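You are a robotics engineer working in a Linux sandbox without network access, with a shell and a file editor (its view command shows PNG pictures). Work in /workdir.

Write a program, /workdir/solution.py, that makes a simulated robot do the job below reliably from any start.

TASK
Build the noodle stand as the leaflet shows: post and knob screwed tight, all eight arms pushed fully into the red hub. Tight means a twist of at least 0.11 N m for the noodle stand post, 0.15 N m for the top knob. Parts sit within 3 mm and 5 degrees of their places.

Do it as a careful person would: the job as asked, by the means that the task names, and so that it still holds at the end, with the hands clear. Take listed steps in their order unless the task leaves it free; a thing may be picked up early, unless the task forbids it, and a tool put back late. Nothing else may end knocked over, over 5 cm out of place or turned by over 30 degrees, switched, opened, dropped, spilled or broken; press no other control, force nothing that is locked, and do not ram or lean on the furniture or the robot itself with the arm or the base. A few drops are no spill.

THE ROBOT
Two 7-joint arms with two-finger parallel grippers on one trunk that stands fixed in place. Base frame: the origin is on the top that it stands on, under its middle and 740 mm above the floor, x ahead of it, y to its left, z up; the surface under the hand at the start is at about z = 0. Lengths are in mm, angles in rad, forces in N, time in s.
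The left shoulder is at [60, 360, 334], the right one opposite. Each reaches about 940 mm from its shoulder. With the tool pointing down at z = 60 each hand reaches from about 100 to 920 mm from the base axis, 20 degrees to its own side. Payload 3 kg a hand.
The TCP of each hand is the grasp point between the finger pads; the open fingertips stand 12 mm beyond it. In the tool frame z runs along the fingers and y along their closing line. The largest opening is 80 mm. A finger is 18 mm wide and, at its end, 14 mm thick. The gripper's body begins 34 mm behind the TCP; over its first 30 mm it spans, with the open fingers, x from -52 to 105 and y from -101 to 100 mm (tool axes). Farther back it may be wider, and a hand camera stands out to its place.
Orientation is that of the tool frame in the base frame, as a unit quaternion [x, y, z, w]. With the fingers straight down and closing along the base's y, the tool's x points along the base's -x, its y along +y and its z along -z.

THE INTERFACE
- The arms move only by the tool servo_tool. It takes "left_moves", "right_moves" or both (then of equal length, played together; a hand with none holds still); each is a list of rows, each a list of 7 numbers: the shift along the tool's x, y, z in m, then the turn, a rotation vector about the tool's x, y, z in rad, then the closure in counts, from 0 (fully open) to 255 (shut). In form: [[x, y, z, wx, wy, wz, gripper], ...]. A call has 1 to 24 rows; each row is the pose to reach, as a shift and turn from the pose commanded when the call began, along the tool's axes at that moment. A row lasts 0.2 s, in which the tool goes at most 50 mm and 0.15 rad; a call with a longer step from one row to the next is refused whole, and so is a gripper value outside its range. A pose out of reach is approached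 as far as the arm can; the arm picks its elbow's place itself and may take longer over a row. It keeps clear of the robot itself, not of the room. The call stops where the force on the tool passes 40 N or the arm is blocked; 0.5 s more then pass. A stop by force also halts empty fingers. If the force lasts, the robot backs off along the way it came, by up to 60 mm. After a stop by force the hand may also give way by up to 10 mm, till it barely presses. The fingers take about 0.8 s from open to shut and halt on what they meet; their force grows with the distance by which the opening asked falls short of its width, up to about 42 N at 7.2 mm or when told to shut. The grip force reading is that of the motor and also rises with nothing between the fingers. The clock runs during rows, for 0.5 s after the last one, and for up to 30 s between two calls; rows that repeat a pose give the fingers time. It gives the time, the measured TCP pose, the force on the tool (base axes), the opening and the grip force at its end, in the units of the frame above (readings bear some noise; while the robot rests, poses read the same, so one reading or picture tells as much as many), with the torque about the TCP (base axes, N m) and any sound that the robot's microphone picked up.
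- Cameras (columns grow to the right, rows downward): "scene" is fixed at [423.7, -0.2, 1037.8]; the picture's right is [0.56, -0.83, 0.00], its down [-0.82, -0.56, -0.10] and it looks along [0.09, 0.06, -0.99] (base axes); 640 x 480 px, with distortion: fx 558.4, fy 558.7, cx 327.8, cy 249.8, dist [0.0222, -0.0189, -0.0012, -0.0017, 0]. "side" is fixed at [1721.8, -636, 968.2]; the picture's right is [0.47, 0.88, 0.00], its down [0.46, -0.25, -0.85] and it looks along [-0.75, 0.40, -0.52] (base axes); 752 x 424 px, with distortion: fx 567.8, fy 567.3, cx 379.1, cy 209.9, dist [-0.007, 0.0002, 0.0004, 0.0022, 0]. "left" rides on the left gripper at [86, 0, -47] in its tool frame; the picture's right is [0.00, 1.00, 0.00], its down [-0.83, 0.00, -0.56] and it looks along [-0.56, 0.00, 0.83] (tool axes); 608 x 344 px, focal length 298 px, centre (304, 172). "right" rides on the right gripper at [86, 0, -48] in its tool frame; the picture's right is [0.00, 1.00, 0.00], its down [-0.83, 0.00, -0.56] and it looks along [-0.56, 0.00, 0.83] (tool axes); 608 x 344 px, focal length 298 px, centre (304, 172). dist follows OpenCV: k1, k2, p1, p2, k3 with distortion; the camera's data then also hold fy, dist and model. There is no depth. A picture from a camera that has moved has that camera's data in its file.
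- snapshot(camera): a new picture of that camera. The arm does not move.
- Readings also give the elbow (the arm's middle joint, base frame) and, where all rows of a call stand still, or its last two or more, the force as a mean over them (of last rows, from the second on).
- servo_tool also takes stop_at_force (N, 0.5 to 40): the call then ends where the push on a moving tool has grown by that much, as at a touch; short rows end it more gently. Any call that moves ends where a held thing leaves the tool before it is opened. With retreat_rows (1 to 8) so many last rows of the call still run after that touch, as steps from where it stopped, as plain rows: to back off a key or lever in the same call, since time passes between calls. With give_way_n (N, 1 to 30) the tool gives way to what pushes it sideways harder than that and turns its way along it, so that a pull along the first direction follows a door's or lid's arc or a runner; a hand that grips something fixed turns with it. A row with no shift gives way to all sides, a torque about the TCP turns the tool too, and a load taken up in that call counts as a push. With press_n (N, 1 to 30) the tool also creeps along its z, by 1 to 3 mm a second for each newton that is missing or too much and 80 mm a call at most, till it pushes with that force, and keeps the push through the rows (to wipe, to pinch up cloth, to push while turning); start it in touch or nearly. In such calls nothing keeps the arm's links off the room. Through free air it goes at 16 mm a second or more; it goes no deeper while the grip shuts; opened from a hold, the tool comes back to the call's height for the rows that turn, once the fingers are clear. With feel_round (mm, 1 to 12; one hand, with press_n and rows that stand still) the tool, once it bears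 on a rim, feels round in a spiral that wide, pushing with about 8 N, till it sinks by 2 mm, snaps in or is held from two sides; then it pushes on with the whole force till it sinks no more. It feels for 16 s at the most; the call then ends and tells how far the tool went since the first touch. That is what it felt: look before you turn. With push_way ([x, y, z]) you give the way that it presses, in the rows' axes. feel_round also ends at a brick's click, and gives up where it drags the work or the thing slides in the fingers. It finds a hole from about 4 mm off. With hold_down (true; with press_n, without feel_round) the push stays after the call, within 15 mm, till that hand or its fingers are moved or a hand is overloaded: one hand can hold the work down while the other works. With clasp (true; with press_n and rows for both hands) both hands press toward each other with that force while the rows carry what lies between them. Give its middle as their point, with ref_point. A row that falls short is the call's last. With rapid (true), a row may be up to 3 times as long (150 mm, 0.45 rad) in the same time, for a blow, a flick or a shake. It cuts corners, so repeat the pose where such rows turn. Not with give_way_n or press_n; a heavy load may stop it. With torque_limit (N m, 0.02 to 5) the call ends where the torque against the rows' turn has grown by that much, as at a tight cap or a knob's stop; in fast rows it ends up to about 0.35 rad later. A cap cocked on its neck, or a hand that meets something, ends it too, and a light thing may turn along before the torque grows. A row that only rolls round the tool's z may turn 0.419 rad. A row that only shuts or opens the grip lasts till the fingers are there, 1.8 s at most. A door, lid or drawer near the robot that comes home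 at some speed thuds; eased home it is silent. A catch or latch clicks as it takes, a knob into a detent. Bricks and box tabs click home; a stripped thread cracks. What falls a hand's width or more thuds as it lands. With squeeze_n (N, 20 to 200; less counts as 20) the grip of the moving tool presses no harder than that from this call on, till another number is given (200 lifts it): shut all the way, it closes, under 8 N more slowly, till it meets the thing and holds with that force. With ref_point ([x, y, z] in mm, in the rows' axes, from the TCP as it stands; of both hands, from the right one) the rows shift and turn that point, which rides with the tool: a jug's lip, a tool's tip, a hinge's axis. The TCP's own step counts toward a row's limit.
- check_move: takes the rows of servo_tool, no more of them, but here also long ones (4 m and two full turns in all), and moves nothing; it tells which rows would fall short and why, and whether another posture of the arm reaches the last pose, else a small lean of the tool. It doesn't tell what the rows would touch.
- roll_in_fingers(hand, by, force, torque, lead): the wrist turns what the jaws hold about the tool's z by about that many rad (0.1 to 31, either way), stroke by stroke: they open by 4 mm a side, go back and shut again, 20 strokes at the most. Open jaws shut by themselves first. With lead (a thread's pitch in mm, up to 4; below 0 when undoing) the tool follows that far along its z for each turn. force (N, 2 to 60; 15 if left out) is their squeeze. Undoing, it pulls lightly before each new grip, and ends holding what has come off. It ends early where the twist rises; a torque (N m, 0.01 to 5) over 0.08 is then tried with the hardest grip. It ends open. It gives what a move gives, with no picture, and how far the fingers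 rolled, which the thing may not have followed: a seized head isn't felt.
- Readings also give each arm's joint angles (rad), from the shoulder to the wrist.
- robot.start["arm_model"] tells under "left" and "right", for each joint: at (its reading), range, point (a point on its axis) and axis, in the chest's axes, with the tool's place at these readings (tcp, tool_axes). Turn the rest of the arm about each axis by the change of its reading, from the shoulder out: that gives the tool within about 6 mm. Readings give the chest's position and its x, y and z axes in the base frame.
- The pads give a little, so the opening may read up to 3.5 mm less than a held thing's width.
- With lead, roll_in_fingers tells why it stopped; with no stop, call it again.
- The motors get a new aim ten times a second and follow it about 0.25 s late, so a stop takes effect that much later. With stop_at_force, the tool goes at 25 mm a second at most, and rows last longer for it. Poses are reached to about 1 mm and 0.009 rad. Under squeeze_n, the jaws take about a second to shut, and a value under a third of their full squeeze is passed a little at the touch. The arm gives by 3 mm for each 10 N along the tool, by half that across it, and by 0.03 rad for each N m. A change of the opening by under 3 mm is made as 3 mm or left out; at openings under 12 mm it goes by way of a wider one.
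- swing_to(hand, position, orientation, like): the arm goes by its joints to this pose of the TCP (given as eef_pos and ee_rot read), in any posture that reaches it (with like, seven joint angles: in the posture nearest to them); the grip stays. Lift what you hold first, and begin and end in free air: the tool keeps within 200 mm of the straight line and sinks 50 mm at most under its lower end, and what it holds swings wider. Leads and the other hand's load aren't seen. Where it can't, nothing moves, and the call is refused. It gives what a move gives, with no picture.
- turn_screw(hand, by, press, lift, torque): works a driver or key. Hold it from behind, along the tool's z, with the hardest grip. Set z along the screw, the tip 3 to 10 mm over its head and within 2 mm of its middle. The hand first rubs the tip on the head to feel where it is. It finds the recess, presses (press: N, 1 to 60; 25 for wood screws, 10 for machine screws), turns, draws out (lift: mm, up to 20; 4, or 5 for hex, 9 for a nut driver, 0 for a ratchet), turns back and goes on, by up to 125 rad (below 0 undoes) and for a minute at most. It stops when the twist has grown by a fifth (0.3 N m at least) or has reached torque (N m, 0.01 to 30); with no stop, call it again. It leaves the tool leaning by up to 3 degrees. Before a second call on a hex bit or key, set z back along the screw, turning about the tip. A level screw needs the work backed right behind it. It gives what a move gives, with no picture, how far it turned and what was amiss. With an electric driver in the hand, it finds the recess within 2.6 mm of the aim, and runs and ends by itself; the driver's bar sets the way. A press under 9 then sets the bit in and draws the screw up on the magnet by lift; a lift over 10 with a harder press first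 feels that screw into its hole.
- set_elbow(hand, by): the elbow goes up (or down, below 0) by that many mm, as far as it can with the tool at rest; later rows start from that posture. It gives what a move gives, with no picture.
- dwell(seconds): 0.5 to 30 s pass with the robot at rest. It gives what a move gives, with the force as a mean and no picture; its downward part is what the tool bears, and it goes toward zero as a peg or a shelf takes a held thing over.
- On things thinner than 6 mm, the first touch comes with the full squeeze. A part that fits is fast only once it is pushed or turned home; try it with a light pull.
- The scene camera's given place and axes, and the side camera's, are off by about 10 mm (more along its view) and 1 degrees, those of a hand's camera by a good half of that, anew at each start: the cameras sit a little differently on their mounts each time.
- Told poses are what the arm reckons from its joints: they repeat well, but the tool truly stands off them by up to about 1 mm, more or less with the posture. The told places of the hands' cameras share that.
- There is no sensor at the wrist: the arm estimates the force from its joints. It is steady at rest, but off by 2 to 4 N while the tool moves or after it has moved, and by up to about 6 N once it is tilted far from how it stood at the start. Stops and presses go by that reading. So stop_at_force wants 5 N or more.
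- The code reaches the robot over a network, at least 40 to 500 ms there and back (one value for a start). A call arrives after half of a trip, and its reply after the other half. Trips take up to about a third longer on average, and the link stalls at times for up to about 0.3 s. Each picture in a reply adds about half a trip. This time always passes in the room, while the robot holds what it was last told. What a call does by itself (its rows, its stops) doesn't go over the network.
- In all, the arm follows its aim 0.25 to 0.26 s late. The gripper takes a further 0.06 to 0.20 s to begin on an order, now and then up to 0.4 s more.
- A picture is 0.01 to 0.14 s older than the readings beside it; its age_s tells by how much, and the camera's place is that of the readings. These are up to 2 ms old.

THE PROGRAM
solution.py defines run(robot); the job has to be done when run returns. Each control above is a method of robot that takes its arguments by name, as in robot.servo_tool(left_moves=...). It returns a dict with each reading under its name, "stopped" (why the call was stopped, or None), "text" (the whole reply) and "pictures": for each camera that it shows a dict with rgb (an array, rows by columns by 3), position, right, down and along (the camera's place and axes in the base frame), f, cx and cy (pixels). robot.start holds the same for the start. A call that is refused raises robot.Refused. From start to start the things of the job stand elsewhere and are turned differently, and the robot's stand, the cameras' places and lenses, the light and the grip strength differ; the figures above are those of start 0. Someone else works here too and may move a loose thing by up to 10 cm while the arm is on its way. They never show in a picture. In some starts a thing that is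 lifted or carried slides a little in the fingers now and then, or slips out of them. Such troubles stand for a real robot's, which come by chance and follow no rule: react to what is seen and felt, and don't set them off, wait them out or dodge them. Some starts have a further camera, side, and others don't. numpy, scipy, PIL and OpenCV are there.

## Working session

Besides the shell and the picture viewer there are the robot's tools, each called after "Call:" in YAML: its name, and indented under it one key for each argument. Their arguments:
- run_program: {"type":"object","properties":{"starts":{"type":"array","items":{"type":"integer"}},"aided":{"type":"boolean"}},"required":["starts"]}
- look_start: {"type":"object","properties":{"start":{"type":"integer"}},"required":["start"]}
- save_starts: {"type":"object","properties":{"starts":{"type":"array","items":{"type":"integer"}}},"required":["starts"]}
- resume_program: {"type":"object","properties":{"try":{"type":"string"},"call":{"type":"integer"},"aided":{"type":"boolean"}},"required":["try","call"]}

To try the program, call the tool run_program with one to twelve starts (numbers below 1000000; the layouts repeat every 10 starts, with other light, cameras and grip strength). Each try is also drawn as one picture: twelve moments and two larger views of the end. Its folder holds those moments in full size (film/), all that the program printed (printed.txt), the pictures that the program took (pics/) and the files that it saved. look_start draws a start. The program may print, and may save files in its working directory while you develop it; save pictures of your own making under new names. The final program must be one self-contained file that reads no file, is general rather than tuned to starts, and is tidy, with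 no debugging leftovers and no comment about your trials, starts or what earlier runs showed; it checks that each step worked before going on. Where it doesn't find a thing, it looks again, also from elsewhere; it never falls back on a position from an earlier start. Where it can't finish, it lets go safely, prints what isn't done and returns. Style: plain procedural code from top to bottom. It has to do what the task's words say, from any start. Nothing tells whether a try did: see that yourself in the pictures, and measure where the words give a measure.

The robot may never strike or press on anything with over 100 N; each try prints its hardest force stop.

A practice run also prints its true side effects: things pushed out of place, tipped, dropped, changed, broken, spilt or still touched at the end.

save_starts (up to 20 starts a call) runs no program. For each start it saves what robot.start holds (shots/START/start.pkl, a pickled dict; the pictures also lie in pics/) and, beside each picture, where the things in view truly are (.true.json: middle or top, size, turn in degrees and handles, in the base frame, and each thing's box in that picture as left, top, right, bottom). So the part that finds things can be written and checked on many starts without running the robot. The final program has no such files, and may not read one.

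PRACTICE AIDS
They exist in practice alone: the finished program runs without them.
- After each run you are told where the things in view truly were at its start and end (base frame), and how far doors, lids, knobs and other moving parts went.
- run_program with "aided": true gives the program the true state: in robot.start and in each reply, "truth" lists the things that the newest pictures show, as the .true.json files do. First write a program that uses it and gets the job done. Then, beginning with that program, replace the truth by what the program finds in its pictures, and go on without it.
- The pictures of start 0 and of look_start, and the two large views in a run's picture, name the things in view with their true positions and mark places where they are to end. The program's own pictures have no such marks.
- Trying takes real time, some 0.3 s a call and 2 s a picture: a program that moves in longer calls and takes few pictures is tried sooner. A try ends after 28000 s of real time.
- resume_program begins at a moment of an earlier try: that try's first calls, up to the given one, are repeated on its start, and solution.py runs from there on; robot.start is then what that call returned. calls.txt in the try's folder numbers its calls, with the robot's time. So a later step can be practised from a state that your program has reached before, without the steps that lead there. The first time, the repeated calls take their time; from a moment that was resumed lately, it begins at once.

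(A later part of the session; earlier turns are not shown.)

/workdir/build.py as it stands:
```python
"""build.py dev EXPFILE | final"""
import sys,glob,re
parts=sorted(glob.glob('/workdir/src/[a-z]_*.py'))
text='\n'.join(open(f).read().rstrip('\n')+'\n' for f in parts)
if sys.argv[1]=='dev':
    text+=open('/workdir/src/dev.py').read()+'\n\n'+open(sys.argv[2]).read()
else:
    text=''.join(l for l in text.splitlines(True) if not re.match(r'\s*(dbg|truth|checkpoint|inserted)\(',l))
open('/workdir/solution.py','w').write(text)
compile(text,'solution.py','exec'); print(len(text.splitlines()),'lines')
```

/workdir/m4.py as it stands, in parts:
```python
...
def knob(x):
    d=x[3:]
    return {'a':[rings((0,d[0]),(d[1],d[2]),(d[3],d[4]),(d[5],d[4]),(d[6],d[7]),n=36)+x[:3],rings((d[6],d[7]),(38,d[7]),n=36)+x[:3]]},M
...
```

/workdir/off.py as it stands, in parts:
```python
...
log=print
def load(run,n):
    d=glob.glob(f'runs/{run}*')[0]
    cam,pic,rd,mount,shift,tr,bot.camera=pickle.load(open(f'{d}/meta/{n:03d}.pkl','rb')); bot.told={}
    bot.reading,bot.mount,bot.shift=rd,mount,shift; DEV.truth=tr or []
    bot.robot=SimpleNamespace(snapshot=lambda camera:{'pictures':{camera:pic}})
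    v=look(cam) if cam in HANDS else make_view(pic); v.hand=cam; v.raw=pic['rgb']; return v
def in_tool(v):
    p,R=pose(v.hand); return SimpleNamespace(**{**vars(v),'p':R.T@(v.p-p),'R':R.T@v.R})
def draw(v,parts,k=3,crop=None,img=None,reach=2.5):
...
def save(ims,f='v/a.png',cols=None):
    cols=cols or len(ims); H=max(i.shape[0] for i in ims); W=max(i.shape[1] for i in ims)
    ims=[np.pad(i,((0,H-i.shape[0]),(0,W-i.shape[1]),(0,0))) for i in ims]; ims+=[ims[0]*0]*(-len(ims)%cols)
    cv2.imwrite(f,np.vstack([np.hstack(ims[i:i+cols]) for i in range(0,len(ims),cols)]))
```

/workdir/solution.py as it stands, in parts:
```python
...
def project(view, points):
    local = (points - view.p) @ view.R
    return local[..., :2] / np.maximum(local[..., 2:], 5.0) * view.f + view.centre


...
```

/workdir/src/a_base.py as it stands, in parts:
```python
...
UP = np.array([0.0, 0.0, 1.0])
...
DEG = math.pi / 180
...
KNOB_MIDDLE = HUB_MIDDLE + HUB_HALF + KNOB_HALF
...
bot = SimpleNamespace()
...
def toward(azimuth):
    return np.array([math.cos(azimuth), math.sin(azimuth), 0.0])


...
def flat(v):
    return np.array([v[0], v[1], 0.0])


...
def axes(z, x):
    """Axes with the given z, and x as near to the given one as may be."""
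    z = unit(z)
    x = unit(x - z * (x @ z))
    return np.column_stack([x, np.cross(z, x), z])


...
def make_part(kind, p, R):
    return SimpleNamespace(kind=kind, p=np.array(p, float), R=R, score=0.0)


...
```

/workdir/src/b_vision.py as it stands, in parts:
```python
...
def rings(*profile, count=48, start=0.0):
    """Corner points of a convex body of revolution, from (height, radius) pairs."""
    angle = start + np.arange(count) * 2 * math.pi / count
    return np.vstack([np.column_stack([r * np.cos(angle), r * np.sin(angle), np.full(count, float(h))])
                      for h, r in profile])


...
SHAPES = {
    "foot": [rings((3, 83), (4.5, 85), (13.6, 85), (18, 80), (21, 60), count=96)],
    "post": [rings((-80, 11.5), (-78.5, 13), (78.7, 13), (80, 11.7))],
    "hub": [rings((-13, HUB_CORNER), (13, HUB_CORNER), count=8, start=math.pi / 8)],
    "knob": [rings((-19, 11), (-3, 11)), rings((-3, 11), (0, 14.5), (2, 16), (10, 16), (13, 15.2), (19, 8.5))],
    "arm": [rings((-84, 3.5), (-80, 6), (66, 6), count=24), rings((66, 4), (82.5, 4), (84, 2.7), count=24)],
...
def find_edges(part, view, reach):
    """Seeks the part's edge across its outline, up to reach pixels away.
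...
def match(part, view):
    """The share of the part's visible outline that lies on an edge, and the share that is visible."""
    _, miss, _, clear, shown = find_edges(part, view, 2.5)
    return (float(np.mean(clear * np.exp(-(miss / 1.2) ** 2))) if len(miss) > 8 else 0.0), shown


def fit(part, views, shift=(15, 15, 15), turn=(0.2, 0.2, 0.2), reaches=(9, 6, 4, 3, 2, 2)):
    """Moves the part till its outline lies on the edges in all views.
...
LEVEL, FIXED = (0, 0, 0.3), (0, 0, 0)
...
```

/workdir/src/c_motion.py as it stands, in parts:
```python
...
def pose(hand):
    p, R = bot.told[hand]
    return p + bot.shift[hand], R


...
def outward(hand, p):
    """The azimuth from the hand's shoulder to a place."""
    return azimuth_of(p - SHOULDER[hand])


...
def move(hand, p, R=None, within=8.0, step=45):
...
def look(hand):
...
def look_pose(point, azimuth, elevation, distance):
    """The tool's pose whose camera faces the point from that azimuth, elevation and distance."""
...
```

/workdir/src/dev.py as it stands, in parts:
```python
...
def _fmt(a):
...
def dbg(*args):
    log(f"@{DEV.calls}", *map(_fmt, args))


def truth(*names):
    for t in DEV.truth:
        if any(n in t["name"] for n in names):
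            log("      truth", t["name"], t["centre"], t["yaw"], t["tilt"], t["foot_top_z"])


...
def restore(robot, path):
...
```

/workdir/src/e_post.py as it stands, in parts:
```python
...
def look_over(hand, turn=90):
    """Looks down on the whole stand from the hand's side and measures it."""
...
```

```bash
cd /workdir && cat > t18.py <<'E'
from off import *
import re
rows=[]
for f in sorted(glob.glob('runs/04[5-8]*/log.txt')+glob.glob('runs/063*/log.txt')):
    run=f.split('/')[1]
    for l in open(f):
        m=re.match(r'@(\d+) held <(knob) (\[[^\]]*\]) z(\[[^\]]*\]) s[\d.]+> -> <\w+ (\[[^\]]*\]) z(\[[^\]]*\]) s([\d.]+)> TRUE \[([^\]]*)\] t(\d+)',l)
        if not m: continue
        try: v=load(run,int(m[1]))
        except Exception as e: continue
        g=make_part('knob',eval(m[3]),axes(np.array(eval(m[4])),toward(0)))
        t=np.array(m[8].split(),float)
        p,R=pose(v.hand); vt=in_tool(v)
        if g.R[2,2]>0: continue
        s=np.array(eval(m[5])); sz=np.array(eval(m[6]))
        g0=make_part('knob',(0,0,7),axes(-UP,toward(0)))
        a=fit(g0,[vt],(8,1,6),FIXED,(14,10,7,5,3,2,2))
        print(run,m[1],'true',t,'t',m[9],'tool tilt %.0f'%(math.acos(-R[2,2])/DEG),'| old err',(s-t).round(1),'tilt %.1f'%(sz[0]/DEG),'bottom',(s-19*sz-t-(0,0,19)).round(1),m[7],'| trans',(a.p-t).round(1),'%.2f'%a.score)
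E
python3 t18.py | cut -c1-190 | tail -60
```

```text
045_start30 155 true [-2.1 -0.3  6.9] t 2 tool tilt 30 | old err [ 0.  -0.2 -0.1] tilt 28.7 bottom [-9.5 -0.3 -2.7] 0.70 | trans [ 4.8 -0.  -1.5] 0.15
045_start30 159 true [-2.7 -0.2  6.2] t 2 tool tilt 30 | old err [ 1.2 -0.5  0.2] tilt 28.7 bottom [-8.3 -0.7 -2.3] 0.79 | trans [ 6.8 -0.5 -1.4] 0.14
045_start32 166 true [ 0.3 -0.2  7.8] t 0 tool tilt 0 | old err [ 0.3 -0.4 -1.6] tilt 2.4 bottom [-0.5 -0.4 -1.6] 0.96 | trans [-0.5 -0.4 -1.1] 0.82
045_start32 170 true [-0.5  0.   7.1] t 2 tool tilt 2 | old err [ 1.6 -0.6 -1.2] tilt 3.0 bottom [ 0.6 -0.7 -1.2] 0.94 | trans [ 0.6 -0.6 -0.7] 0.79
045_start34 178 true [ 0.7 -1.1  8.8] t 2 tool tilt 0 | old err [-0.1 -0.2 -0.8] tilt 2.3 bottom [-0.9 -0.6 -0.8] 0.90 | trans [-0.7 -0.5 -0.7] 0.73
045_start34 181 true [-4.3 -1.1  8.2] t 4 tool tilt 2 | old err [ 2.1 -0.7 -1.4] tilt 4.8 bottom [ 0.5 -1.4 -1.5] 0.91 | trans [ 0.8 -1.1 -1.1] 0.71
045_start40 179 true [-4.6 -0.2  5.6] t 4 tool tilt 30 | old err [ 0.6 -0.6  0. ] tilt 30.0 bottom [-9.4 -1.  -2.8] 0.74 | trans [2.3 0.1 3.3] 0.14
045_start40 183 true [-4.4 -0.9  6.3] t 3 tool tilt 32 | old err [ 0.8  0.2 -1.4] tilt 28.7 bottom [-8.7 -0.6 -4. ] 0.84 | trans [0.5 0.7 3.7] 0.21
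045_start41 153 true [-2.7  0.2  5.3] t 0 tool tilt 26 | old err [ 0.4 -0.3  0.1] tilt 26.0 bottom [-8.2 -0.3 -2. ] 0.89 | trans [ 6.8 -0.4 -1.1] 0.13
045_start41 157 true [-2.2  0.   5.1] t 1 tool tilt 27 | old err [ 0.1 -0.   0.4] tilt 25.8 bottom [-8.5  0.1 -1.7] 0.81 | trans [0.3 0.  5. ] 0.17
045_start46 183 true [-1.2  0.2  7. ] t 0 tool tilt 0 | old err [ 1.5 -0.4 -0.5] tilt 3.0 bottom [ 0.5 -0.5 -0.5] 0.94 | trans [ 0.4 -0.4  0. ] 0.76
045_start46 187 true [-0.1  0.2  7.6] t 3 tool tilt 3 | old err [ 0.4 -0.4 -1.1] tilt 3.4 bottom [-0.7 -0.5 -1.1] 0.91 | trans [-1.  -0.4 -0.1] 0.69
046_start40 179 true [-5.2 -0.5  5.7] t 3 tool tilt 30 | old err [ 0.9 -0.1 -0.2] tilt 29.7 bottom [-8.9 -0.4 -3. ] 0.73 | trans [1.5 0.6 4.1] 0.16
046_start40 183 true [-4.6 -0.1  6.4] t 3 tool tilt 31 | old err [ 0.7 -0.4 -1.5] tilt 28.8 bottom [-8.9 -1.  -4.1] 0.81 | trans [ 0.8 -0.   3.4] 0.18
046_start40 189 true [-5.5 -0.5  5.7] t 1 tool tilt 31 | old err [ 1.9  0.  -1.2] tilt 28.6 bottom [-7.6 -0.7 -3.7] 0.87 | trans [2.3 0.5 3.7] 0.17
047_start32 488 true [-0.1 -0.1  7.4] t 0 tool tilt 0 | old err [ 0.2 -0.3 -0.9] tilt 2.5 bottom [-0.6 -0.4 -0.9] 0.94 | trans [-0.4 -0.3 -0.7] 0.81
047_start32 492 true [-0.9 -0.1  7.2] t 2 tool tilt 3 | old err [ 1.6 -0.3 -1.2] tilt 3.0 bottom [ 0.6 -0.4 -1.2] 0.95 | trans [ 0.8 -0.3 -0.8] 0.81
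047_start40 163 true [-3.6  0.2  6.2] t 0 tool tilt 30 | old err [-0.2 -0.1  0.4] tilt 29.1 bottom [-9.9 -0.1 -2.2] 0.89 | trans [ 0.2 -0.1  5.2] 0.15
047_start40 167 true [-3.6 -0.6  6.5] t 1 tool tilt 31 | old err [-0.4  0.7  0.3] tilt 28.8 bottom [-9.9  0.7 -2.3] 0.88 | trans [-1.7  0.9  6.3] 0.17
047_start41 183 true [-2.9  0.4  5.5] t 0 tool tilt 26 | old err [ 0.5 -0.6  0.7] tilt 26.0 bottom [-8.1 -0.7 -1.4] 0.88 | trans [ 7.1 -0.5 -1. ] 0.10
047_start41 187 true [-2.6 -0.2  6.1] t 1 tool tilt 27 | old err [ 0.6 -0.1 -0.2] tilt 25.5 bottom [-7.9 -0.1 -2.2] 0.87 | trans [-0.7  0.1  5.9] 0.16
047_start43 199 true [-1.6  0.3  6.8] t 0 tool tilt 0 | old err [ 1.1 -0.1 -0.8] tilt 2.1 bottom [ 0.4 -0.1 -0.8] 0.83 | trans [ 0.6 -0.1 -0.7] 0.74
047_start43 203 true [0.2 0.5 7. ] t 2 tool tilt 2 | old err [ 0.2 -0.2 -2. ] tilt 3.3 bottom [-0.9 -0.2 -2. ] 0.78 | trans [-1.7 -0.3 -0.4] 0.71
047_start44 342 true [-1.   0.4  8.1] t 0 tool tilt 0 | old err [ 0.9  0.1 -0.8] tilt 2.8 bottom [-0.   0.2 -0.8] 0.86 | trans [-0.4  0.2  0.1] 0.72
047_start44 345 true [0.6 0.3 8.1] t 3 tool tilt 3 | old err [-0.1  0.3 -1.4] tilt 3.2 bottom [-1.1  0.3 -1.4] 0.95 | trans [-1.   0.3 -1. ] 0.78
047_start44 351 true [0.5 0.5 7.9] t 2 tool tilt 3 | old err [ 0.3  0.1 -1.5] tilt 4.2 bottom [-1.1  0.1 -1.6] 0.95 | trans [-0.9  0.1 -1.1] 0.79
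047_start45 326 true [0.7 0.6 6.1] t 0 tool tilt 0 | old err [-0.4 -0.4 -0.3] tilt 2.3 bottom [-1.2 -0.5 -0.3] 0.96 | trans [-1.1 -0.4  0. ] 0.81
047_start45 330 true [ 2.3 -0.8  6.4] t 3 tool tilt 2 | old err [ 0.3  0.9 -0.2] tilt 1.6 bottom [-0.2  0.4 -0.2] 0.82 | trans [ 0.2  0.5 -0.5] 0.72
048_start32 198 true [ 0.5 -0.3  7.7] t 0 tool tilt 0 | old err [ 0.  -0.1 -1. ] tilt 2.5 bottom [-0.8 -0.1 -1. ] 0.94 | trans [-0.6 -0.1 -0.8] 0.83
048_start32 202 true [ 0.4 -0.3  8. ] t 3 tool tilt 3 | old err [ 0.8 -0.1 -1.9] tilt 3.0 bottom [-0.2 -0.1 -1.9] 0.94 | trans [-0.  -0.1 -1.5] 0.80
048_start47 168 true [-1.   0.3  7.4] t 0 tool tilt 0 | old err [ 0.3  0.  -0.8] tilt 3.0 bottom [-0.7 -0.1 -0.8] 0.98 | trans [-0.6 -0.  -0.3] 0.84
048_start47 172 true [-0.4  0.9  6.9] t 3 tool tilt 3 | old err [ 0.3 -0.5 -0.7] tilt 3.5 bottom [-0.9 -0.6 -0.7] 0.93 | trans [-0.8 -0.6 -0.2] 0.77
048_start48 169 true [0.7 0.1 7.6] t 0 tool tilt 0 | old err [-0.1  0.1 -1. ] tilt 3.5 bottom [-1.3 -0.  -1. ] 0.73 | trans [-0.9 -0.1 -0.9] 0.73
048_start48 173 true [-0.2  0.1  7.5] t 3 tool tilt 3 | old err [ 0.9  0.  -1.3] tilt 3.1 bottom [-0.1 -0.1 -1.3] 0.92 | trans [-0.6 -0.  -0.1] 0.77
048_start49 175 true [1.9 0.2 5.9] t 0 tool tilt 0 | old err [ 0.6 -0.6 -0.7] tilt 2.9 bottom [-0.4 -0.6 -0.7] 0.93 | trans [-0.1 -0.6 -0.5] 0.79
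048_start49 179 true [ 2.6 -0.4  6.2] t 3 tool tilt 3 | old err [-0.5  0.  -0.6] tilt 2.4 bottom [-1.3  0.  -0.6] 0.85 | trans [-1.9 -0.1  0.7] 0.79
048_start50 169 true [-3.1 -0.5  7.7] t 0 tool tilt 29 | old err [-0.8  0.   0.4] tilt 28.5 bottom [-10.2  -0.1  -2.1] 0.76 | trans [2.6 0.3 2.3] 0.11
048_start50 173 true [-3.3  0.1  7.9] t 0 tool tilt 30 | old err [-0.4 -0.8  0.5] tilt 29.3 bottom [-10.1  -1.   -2.2] 0.78 | trans [ 4.1 -0.3  0.7] 0.16
048_start51 167 true [-4.5 -0.7  5.3] t 0 tool tilt 27 | old err [0.7 1.6 0.6] tilt 26.3 bottom [-8.   1.5 -1.5] 0.94 | trans [-3.6  1.5  8.9] 0.22
048_start51 171 true [-3.8 -0.3  6.3] t 1 tool tilt 27 | old err [ 0.8  1.3 -0.7] tilt 25.2 bottom [-7.5  1.2 -2.6] 0.87 | trans [-5.2  1.   8.7] 0.26
048_start52 169 true [ 0.  -0.8  7.1] t 0 tool tilt 0 | old err [-0.3  0.1 -0.7] tilt 3.2 bottom [-1.4  0.1 -0.7] 0.97 | trans [-1.3  0.2 -0.2] 0.84
048_start52 173 true [ 0.5 -0.3  7.5] t 3 tool tilt 3 | old err [ 0.4 -0.3 -1.8] tilt 3.8 bottom [-0.9 -0.3 -1.8] 0.93 | trans [-0.8 -0.3 -1.2] 0.77
048_start53 170 true [-0.6  0.2  7.3] t 0 tool tilt 0 | old err [ 0.7 -0.6 -0.9] tilt 2.9 bottom [-0.3 -0.7 -0.9] 0.96 | trans [ 0.  -0.6 -0.8] 0.85
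048_start53 174 true [-0.  -0.1  7.4] t 3 tool tilt 3 | old err [ 0.5 -0.3 -1.4] tilt 2.5 bottom [-0.3 -0.3 -1.4] 0.84 | trans [-1.  -0.2 -0.3] 0.73
063_start4073 221 true [-1.7 -0.3  8.3] t 1 tool tilt 0 | old err [ 0.4 -0.5 -1.6] tilt 2.9 bottom [-0.6 -0.6 -1.6] 0.97 | trans [-0.6 -0.5 -1.1] 0.84
063_start4073 225 true [-1.3 -0.3  8.3] t 3 tool tilt 3 | old err [ 0.5 -0.5 -1.8] tilt 2.5 bottom [-0.3 -0.6 -1.8] 0.90 | trans [-1.  -0.5 -0.6] 0.79
063_start9078 169 true [-1.4  0.6  7.6] t 0 tool tilt 0 | old err [ 2.  -0.6 -1.9] tilt 3.8 bottom [ 0.7 -0.6 -1.9] 0.76 | trans [ 0.9 -0.6 -1.5] 0.75
063_start9078 173 true [-0.6  0.4  7.6] t 4 tool tilt 4 | old err [ 0.9 -0.3 -1.8] tilt 3.3 bottom [-0.2 -0.4 -1.8] 0.93 | trans [-0.8 -0.4 -0.6] 0.79
```

```bash
cd /workdir && cat > t19.py <<'E'
from off import *
ims=[]
for run,n in (('048_start47',168),('048_start52',169),('047_start45',326),('045_start34',181)):
    v=load(run,n); vt=in_tool(v)
    a=fit(make_part('knob',(0,0,7),axes(-UP,toward(0))),[vt],(8,1,6),FIXED,(14,10,7,5,3,2,2))
    ims.append(draw(vt,[a],k=5,crop=(230,215,380,344)))
save(ims,cols=2)
E
python3 t19.py
```

```text
(no output)
```

View /workdir/v/a.png

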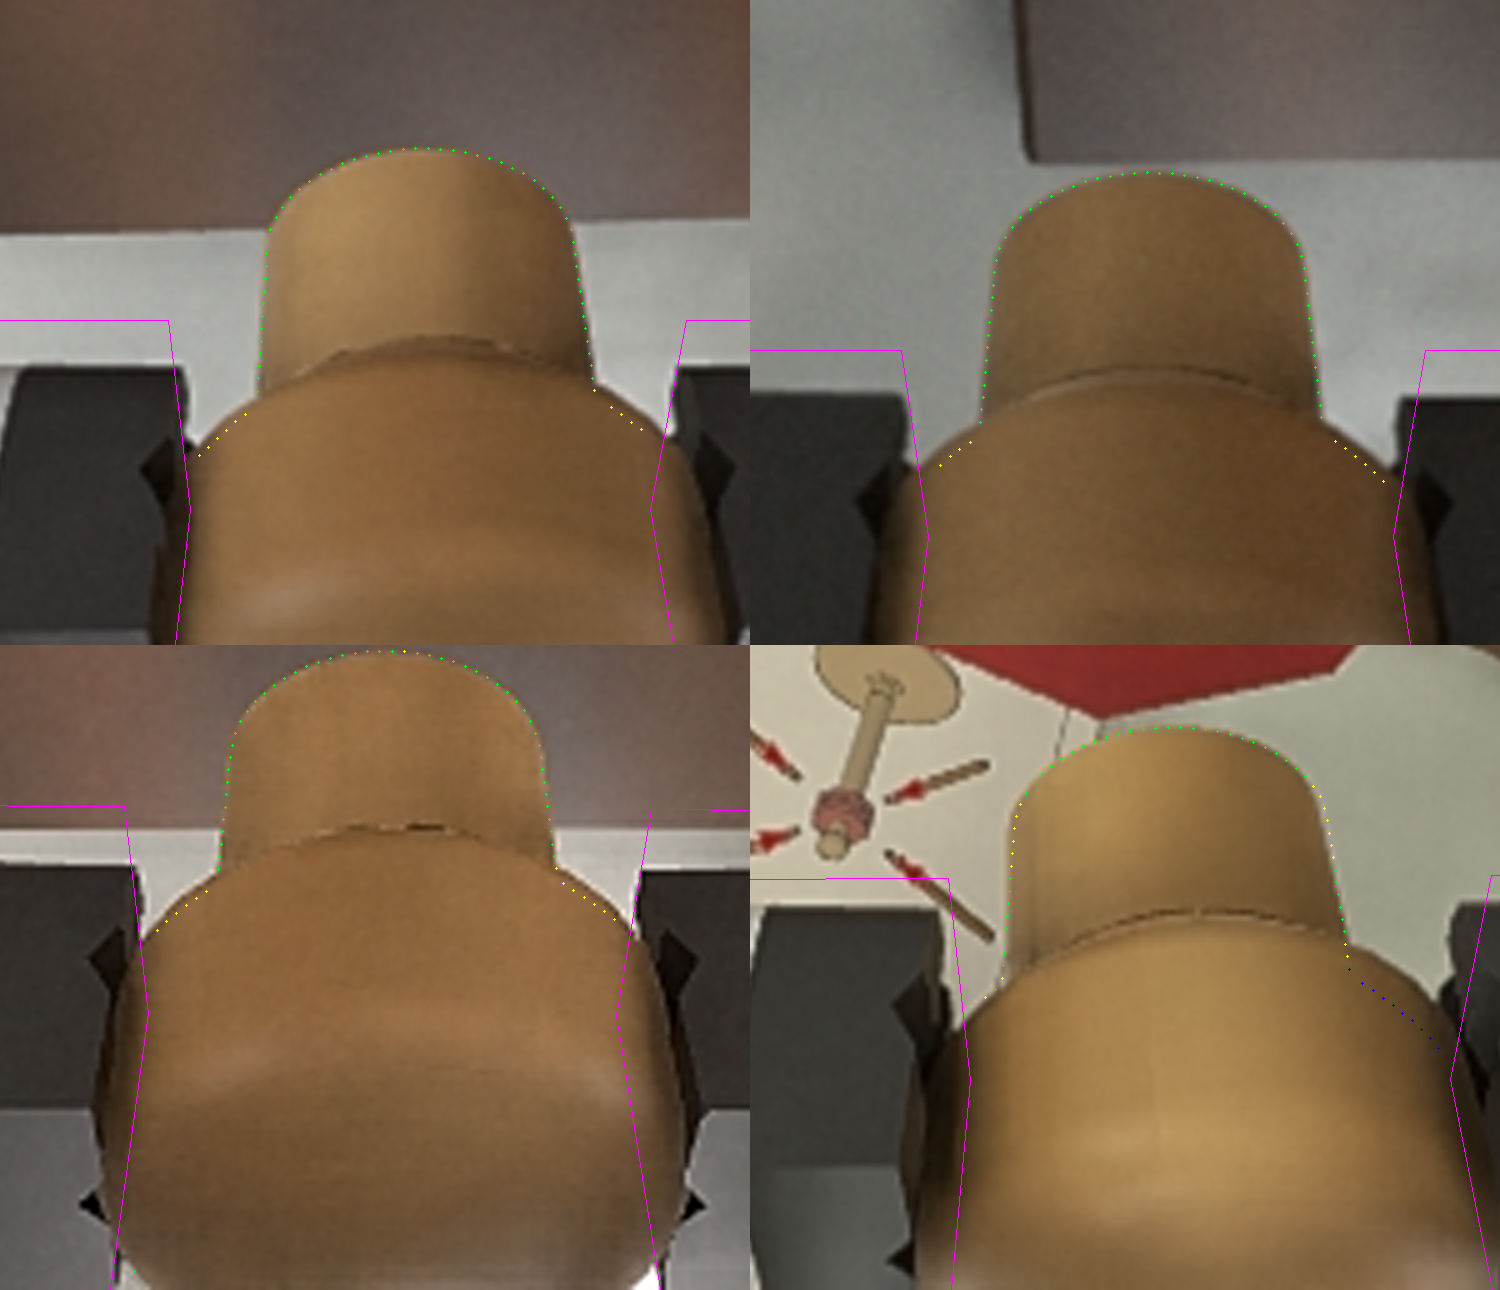

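```bash
cd /workdir && cat > t20.py <<'E'
from off import *
import re
from scipy.optimize import least_squares, minimize
data=[]
for f in sorted(glob.glob('runs/04[78]*/log.txt')+glob.glob('runs/063*/log.txt')):
    run=f.split('/')[1]; k=0
    for l in open(f):
        m=re.match(r'@(\d+) held <(knob) (\[[^\]]*\]) z(\[[^\]]*\]) s[\d.]+> -> <\w+ (\[[^\]]*\]) z(\[[^\]]*\]) s([\d.]+)> TRUE \[([^\]]*)\] t(\d+)',l)
        if m and k<1:
            k+=1
            try: v=load(run,int(m[1]))
            except Exception: continue
            vt=in_tool(v); g=make_part('knob',eval(m[3]),axes(np.array(eval(m[4])),toward(0)))
            data.append((run,'held',vt,g,v.raw))
        m=re.match(r'@(\d+) take 45 <knob (\[[^\]]*\]) z(\[[^\]]*\])',l)
        if m:
            try: v=load(run,int(m[1]))
            except Exception: continue
            data.append((run,'take',v,make_part('knob',eval(m[2]),axes(np.array(eval(m[3])),toward(0))),v.raw))
pickle.dump(data,open('/tmp/knob.pkl','wb'))
def shape(x):
    return [rings((-19,x[0]),(-3,x[0])),rings((-4,x[1]),(-2,x[2]),(0,x[3]),(3,x[4]),(6,x[5]),(10,x[6]),(14,x[7]),(17,x[8]),(19,x[9]))]
def cost(x,verbose=False):
    SHAPES['knob']=shape(x); tot=0
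    for run,what,v,g,_ in data:
        a=fit(g,[v],(3,3,3),FIXED,(5,3,2))
        pts,miss,sl,clear,_=find_edges(a,v,3)
        c=np.sum(clear*np.minimum(miss**2,2))/np.sum(clear); tot+=c
        if verbose: print(run,what,(a.p-g.p).round(1),'%.2f %.2f'%(a.score,c))
    return tot/len(data)
x0=np.array([11,10,12.5,14.6,16,16,15.8,14.1,10.7,8.5])
print(len(data),cost(x0))
r=minimize(lambda y:cost(np.r_[11,y]),x0[1:],method='Powell',options=dict(maxfev=500,xtol=.05,ftol=.005),bounds=[(v-2.5,v+2.5) for v in x0[1:]])
print(r.x.round(2),r.fun); cost(np.r_[11,r.x],True)
E
time python3 t20.py | cut -c1-120
```

```text
33 0.4534434114098118
[ 9.46 14.06 14.41 16.36 14.73 16.26 15.72 12.49  9.05] 0.24783723938802277
047_start32 take [-1.7  0.1 -3. ] 0.84 0.18
047_start32 held [ 0.2 -0.4 -0.2] 0.94 0.10
047_start40 take [ 0.6 -0.7 -3.5] 0.88 0.21
047_start40 held [-0.6  0.1 -0.1] 0.86 0.19
047_start41 take [ 0.2 -0.3 -2.4] 0.90 0.16
047_start41 held [-0.2 -0.3 -0.2] 0.85 0.19
047_start43 take [-0.   0.   0.1] 0.00 1.16
047_start43 take [-1.   0.  -1.7] 0.60 0.68
047_start43 held [-0.7  0.1 -0.8] 0.80 0.38
047_start44 take [ 1.6 -0.9 -1.6] 0.84 0.26
047_start44 held [-1.4 -0.1 -1.3] 0.94 0.10
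047_start45 take [-1.2 -0.1 -2.7] 0.86 0.16
047_start45 held [-0.   0.3 -0.9] 0.91 0.20
048_start32 take [-1.9  0.1 -3.1] 0.84 0.16
048_start32 held [ 0.  -0.4 -0.3] 0.93 0.12
048_start47 take [-1.7 -0.1 -2.8] 0.87 0.15
048_start47 held [-1.5  0.2 -0.9] 0.93 0.14
048_start48 take [-1.7  0.1 -2.7] 0.84 0.26
048_start48 held [-0.   0.1 -0.6] 0.73 0.38
048_start49 take [-1.1  0.  -2.3] 0.74 0.27
048_start49 held [ 1.  -0.4 -1.5] 0.89 0.19
048_start50 take [ 0.2 -0.4 -2.9] 0.82 0.31
048_start50 held [-0.1 -0.6  0.4] 0.75 0.33
048_start51 take [ 0.2 -0.4 -2.5] 0.85 0.23
048_start51 held [-0.7  0.9 -0.1] 0.88 0.21
048_start52 take [-1.7  0.  -2.7] 0.83 0.19
048_start52 held [-0.7 -0.6 -0.3] 0.92 0.17
048_start53 take [-1.8 -0.1 -2.9] 0.84 0.16
048_start53 held [-0.1 -0.4 -0.9] 0.93 0.13
063_start4073 take [-2.  -0.  -3.2] 0.70 0.18
063_start4073 held [-1.4 -0.8 -0.6] 0.93 0.14
063_start9078 take [-1.8  0.1 -2.9] 0.86 0.23
063_start9078 held [-0.5  0.  -0.6] 0.80 0.23
real	0m42.770s
user	0m42.516s
sys	0m0.356s
```

```bash
cd /workdir && grep CHECKPOINT runs/063_start9078/log.txt | head -5; cat > exp/kv.py <<'E'
def run(robot):
    restore(robot, "/workdir/runs/063_start9078/state_4.pkl")
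    hand = "left"
    look_over(hand, 90)
    target = flat(bot.stand.p) + KNOB_MIDDLE * UP
    az = outward(hand, target) + 125 * DEG
    for el, dist, da in ((30, 220, 0), (15, 170, 0), (4, 150, 0), (4, 150, 25), (45, 150, 0), (75, 160, 0)):
        p, R = look_pose(target + 0 * UP, az + da * DEG, el * DEG, dist)
        try:
            move(hand, p + 0 * UP, R, within=25)
        except Setback as e:
            dbg(e)
        look(hand)
        dbg("stand", bot.stand)
        truth("knob", "hub")
E
python3 build.py dev exp/kv.py
```

```text
@35 CHECKPOINT 1
@117 CHECKPOINT 2
@151 CHECKPOINT 3
@247 CHECKPOINT 4
@309 CHECKPOINT 5
1686 lines
```

Call:
resume_program:
  try: "063_start9078"
  call: 247
  aided: true

```text
start 9078: the program ran to its end; ended at 439 s after 14 calls; force stops 0; side effects: none; picture: runs/065_start9078/film.png
truly, at the start (base frame, mm): noodle stand foot middle [572.0, -128.0, 20.0], turned 1.0 degrees; arm hub middle [430.0, -10.0, 22.0], turned -52.0 degrees; drying arm middle [625.0, -430.0, 23.0], turned -2.0 degrees; drying arm middle [583.0, -428.0, 23.0], turned -2.0 degrees; drying arm middle [541.0, -427.0, 23.0], turned -2.0 degrees; drying arm middle [499.0, -425.0, 23.0], turned -2.0 degrees; drying arm middle [621.0, 101.0, 23.0], turned 180.0 degrees; drying arm middle [579.0, 101.0, 23.0], turned 180.0 degrees; drying arm middle [537.0, 101.0, 23.0], turned 180.0 degrees; drying arm middle [495.0, 101.0, 23.0], turned 180.0 degrees; noodle stand post middle [438.0, -432.0, 30.0], turned -2.0 degrees; top knob middle [674.0, 152.0, 19.0], turned -26.0 degrees; right noodle board middle [515.0, 105.0, 11.0], turned 90.0 degrees; left noodle board middle [519.0, -430.0, 13.0], turned 88.0 degrees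; noodle stand leaflet middle [183.0, -57.0, 133.0], turned 89.0 degrees
truly, at the end (base frame, mm): noodle stand foot middle [573.0, -131.0, 20.0], turned -165.0 degrees; arm hub middle [573.0, -132.0, 199.0], turned -115.0 degrees; drying arm middle [624.0, -430.0, 23.0], turned -2.0 degrees; drying arm middle [582.0, -428.0, 23.0], turned -2.0 degrees; drying arm middle [538.0, -427.0, 23.0], turned 178.0 degrees; drying arm middle [498.0, -425.0, 23.0], turned -2.0 degrees; drying arm middle [621.0, 101.0, 23.0], turned 180.0 degrees; drying arm middle [579.0, 101.0, 23.0], turned 180.0 degrees; drying arm middle [537.0, 101.0, 23.0], turned 180.0 degrees; drying arm middle [495.0, 101.0, 23.0], turned 180.0 degrees; noodle stand post middle [573.0, -131.0, 126.0], turned 60.0 degrees; top knob middle [573.0, -131.0, 231.0], turned 23.0 degrees; left noodle board middle [518.0, -430.0, 13.0], turned 88.0 degrees; small yellow t-shirt middle [167.0, -630.0, 38.0], its own corners (two of the hem, then the upper outer ends) [[166.0, -618.0, 27.0], [153.0, -636.0, 5.0], [226.0, -652.0, 5.0], [85.0, -670.0, 7.0]], the middle of its top edge [160.0, -691.0, 5.0], 18% lying open; right noodle board middle [515.0, 105.0, 11.0], turned 90.0 degrees; ironing basket middle [170.0, -637.0, 23.0], turned 180.0 degrees
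```

```bash
cd /workdir && cp final_v2.py solution.py; grep -E "snap|stand|truth" runs/065*/log.txt | cut -c1-150; cat > t21.py <<'E'
from off import *
ims=[]
ns=sorted(int(f[-7:-4]) for f in glob.glob('runs/065*/meta/*.pkl'))[1:]
V=[load('065',n) for n in ns]
k=fit(make_part('knob',(573,-131,231),np.eye(3)),V,(3,3,3),FIXED); print(_fmt(k))
for v in V:
    c=project(v,k.p[None])[0].astype(int)
    ims.append(draw(v,[k],k=5,crop=(c[0]-55,c[1]-55,c[0]+55,c[1]+55)))
save(ims,cols=3)
E
python3 t21.py
```

```text
   249 snap left
@249 stand <crown [573.3, -131.4, 199.0] yaw20.8 s0.70>
   251 snap left
@251 stand <crown [573.3, -131.4, 199.0] yaw20.8 s0.70>
      truth arm hub [573.0, -132.0, 199.0] -115.0 0 [186.0, 212.0]
      truth top knob [573.0, -131.0, 231.0] 23.0 0 [212.0, 250.0]
   253 snap left
@253 stand <crown [573.3, -131.4, 199.0] yaw20.8 s0.70>
      truth arm hub [573.0, -132.0, 199.0] -115.0 0 [186.0, 212.0]
      truth top knob [573.0, -131.0, 231.0] 23.0 0 [212.0, 250.0]
   255 snap left
@255 stand <crown [573.3, -131.4, 199.0] yaw20.8 s0.70>
      truth arm hub [573.0, -132.0, 199.0] -115.0 0 [186.0, 212.0]
      truth top knob [573.0, -131.0, 231.0] 23.0 0 [212.0, 250.0]
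   257 snap left
@257 stand <crown [573.3, -131.4, 199.0] yaw20.8 s0.70>
      truth arm hub [573.0, -132.0, 199.0] -115.0 0 [186.0, 212.0]
      truth top knob [573.0, -131.0, 231.0] 23.0 0 [212.0, 250.0]
   259 snap left
@259 stand <crown [573.3, -131.4, 199.0] yaw20.8 s0.70>
      truth arm hub [573.0, -132.0, 199.0] -115.0 0 [186.0, 212.0]
      truth top knob [573.0, -131.0, 231.0] 23.0 0 [212.0, 250.0]
   261 snap left
@261 stand <crown [573.3, -131.4, 199.0] yaw20.8 s0.70>
      truth arm hub [573.0, -132.0, 199.0] -115.0 0 [186.0, 212.0]
      truth top knob [573.0, -131.0, 231.0] 23.0 0 [212.0, 250.0]Traceback (most recent call last):
  File "/workdir/t21.py", line 5, in <module>
    k=fit(make_part('knob',(573,-131,231),np.eye(3)),V,(3,3,3),FIXED); print(_fmt(k))
                                                                             ^^^^
NameError: name '_fmt' is not defined
```

View /workdir/v/a.png

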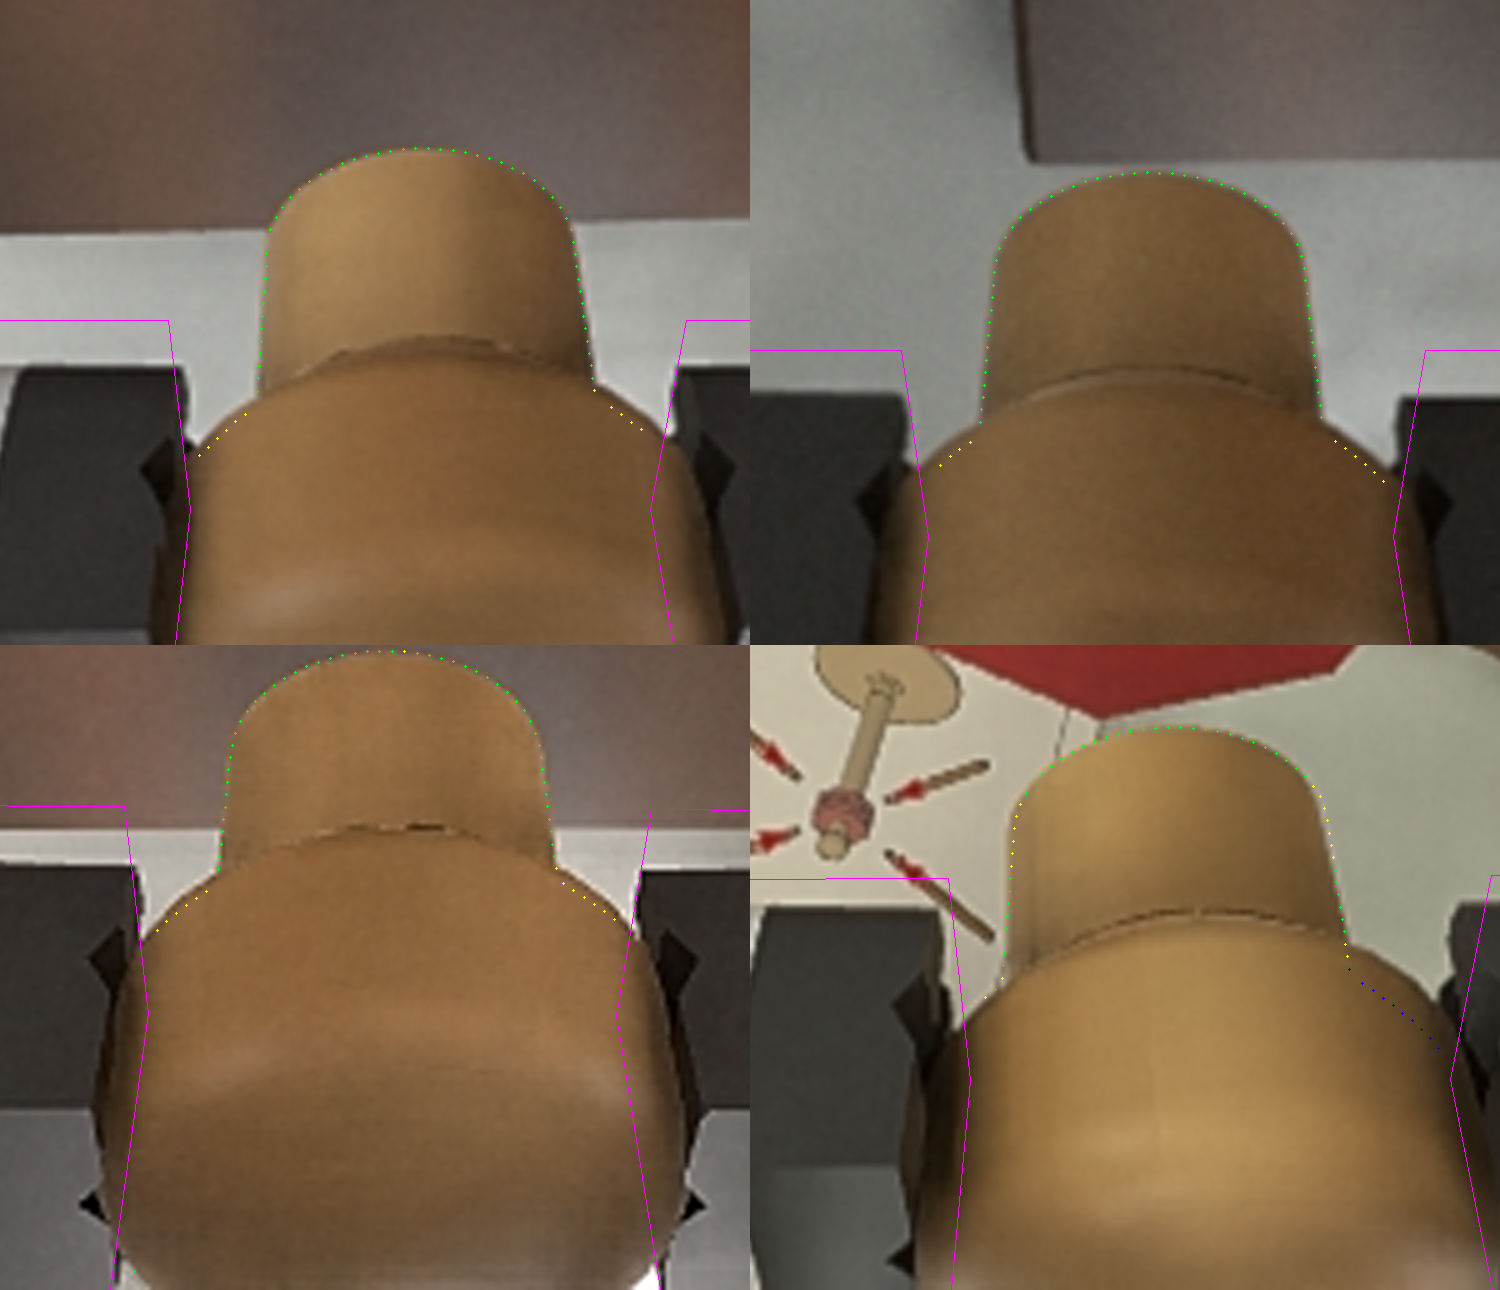

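```bash
cd /workdir && sed -i 's/print(_fmt(k))/print(k.p,k.score)/; s/k=5,crop=(c\[0\]-55,c\[1\]-55,c\[0\]+55,c\[1\]+55)/k=4,crop=(c[0]-52,c[1]-52,c[0]+52,c[1]+52)/' t21.py && python3 t21.py
```

```text
[ 573.5  -131.18  231.21] 0.4772178557441508
```

View /workdir/v/a.png

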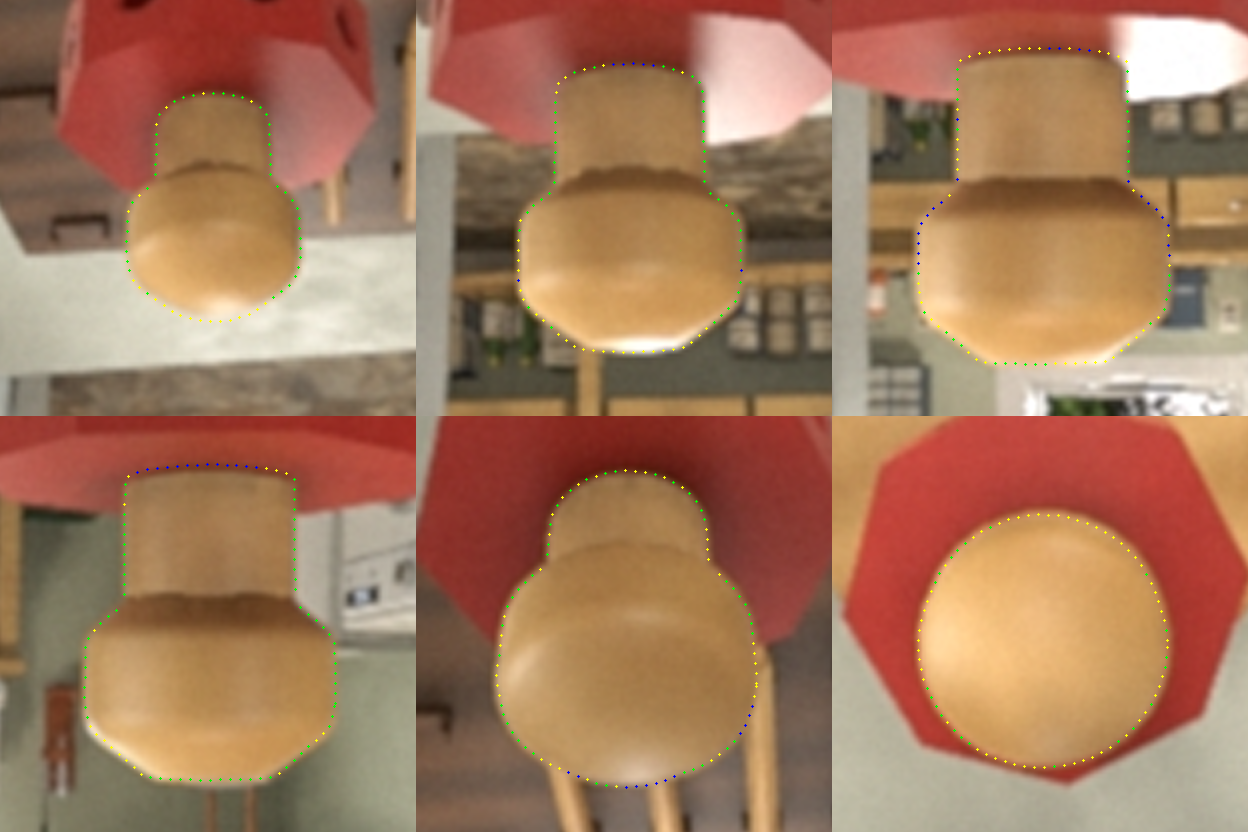

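```bash
cd /workdir && cat > t22.py <<'E'
from off import *
from scipy.optimize import minimize
data=pickle.load(open('/tmp/knob.pkl','rb'))
data=[d for d in data if not (d[0]=='047_start43' and d[1]=='take')]
ns=sorted(int(f[-7:-4]) for f in glob.glob('runs/065*/meta/*.pkl'))[1:]
for n in ns: data+= [('065','side',load('065',n),make_part('knob',(573.4,-131.2,231),np.eye(3)),None)]*2
def shape(x):
    return [rings((x[0],11),(x[1],11)),rings((x[1],11),(x[2],x[3]),(x[4],x[3]),(x[5],x[6]))]
def cost(x,verbose=False):
    SHAPES['knob']=shape(x); tot=0
    for run,what,v,g,_ in data:
        a=fit(g,[v],(3,3,3),FIXED,(5,3,2))
        pts,miss,sl,clear,_=find_edges(a,v,3)
        c=np.sum(clear*np.minimum(miss**2,2))/np.sum(clear); tot+=c
        if verbose: print(run,what,(a.p-g.p).round(1),'%.2f %.2f'%(a.score,c))
    return tot/len(data)
for x in ([-19,-3,1,16,13,19,9],[-19,-3,1,16,13,19,8.5],[-19,-3.5,1,16,13,19,8.5],[-19,-3,1,16.2,13,19,8.5],[-18.7,-3,1,16.2,13,19.3,8.5]): print(x,cost(x))
x0=np.array([-19,-3,1,16,13,19,8.5])
r=minimize(lambda y:cost(np.r_[-19,y]),x0[1:],method='Powell',options=dict(maxfev=400,xtol=.03,ftol=.003),bounds=[(v-1.5,v+1.5) for v in x0[1:]])
print(r.x.round(2),r.fun); cost(np.r_[-19,r.x],True)
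E
time python3 t22.py | cut -c1-120 | uniq | awk 'NR<=18 || /065/'
```

```text
[-19, -3, 1, 16, 13, 19, 9] 0.28454661661971037
[-19, -3, 1, 16, 13, 19, 8.5] 0.2789933875838195
[-19, -3.5, 1, 16, 13, 19, 8.5] 0.2806569344740586
[-19, -3, 1, 16.2, 13, 19, 8.5] 0.30752067158074964
[-18.7, -3, 1, 16.2, 13, 19.3, 8.5] 0.34090441238133823
[-2.9   0.84 15.89 12.23 18.25  7.4 ] 0.23739282882110782
047_start32 take [-0.5  0.1 -0.4] 0.84 0.19
047_start32 held [-0.  -0.4  0. ] 0.94 0.04
047_start40 take [ 0.3 -0.2 -1.2] 0.89 0.19
047_start40 held [-0.5  0.1 -0.1] 0.87 0.18
047_start41 take [ 0.   0.2 -0.2] 0.94 0.09
047_start41 held [-0.3 -0.2 -0.1] 0.87 0.17
047_start43 held [-0.6  0.1 -0.9] 0.84 0.27
047_start44 take [ 0.7 -0.4 -0.7] 0.91 0.14
047_start44 held [-0.2 -0.1 -1.2] 0.93 0.11
047_start45 take [-0.2 -0.  -0.2] 0.83 0.21
047_start45 held [-0.2  0.3 -0.6] 0.98 0.04
048_start32 take [-0.7  0.  -0.6] 0.82 0.18
065 side [-0.  -0.8 -0.2] 0.88 0.20
065 side [ 0.  -0.9 -0. ] 0.66 0.57
065 side [-0.1  0.2  0.8] 0.61 0.41
065 side [0.1 0.2 0.8] 0.73 0.38
065 side [0.2 0.3 0.8] 0.63 0.54
065 side [0.3 0.7 1.7] 0.82 0.35
real	0m31.829s
user	0m31.871s
sys	0m0.136s
```

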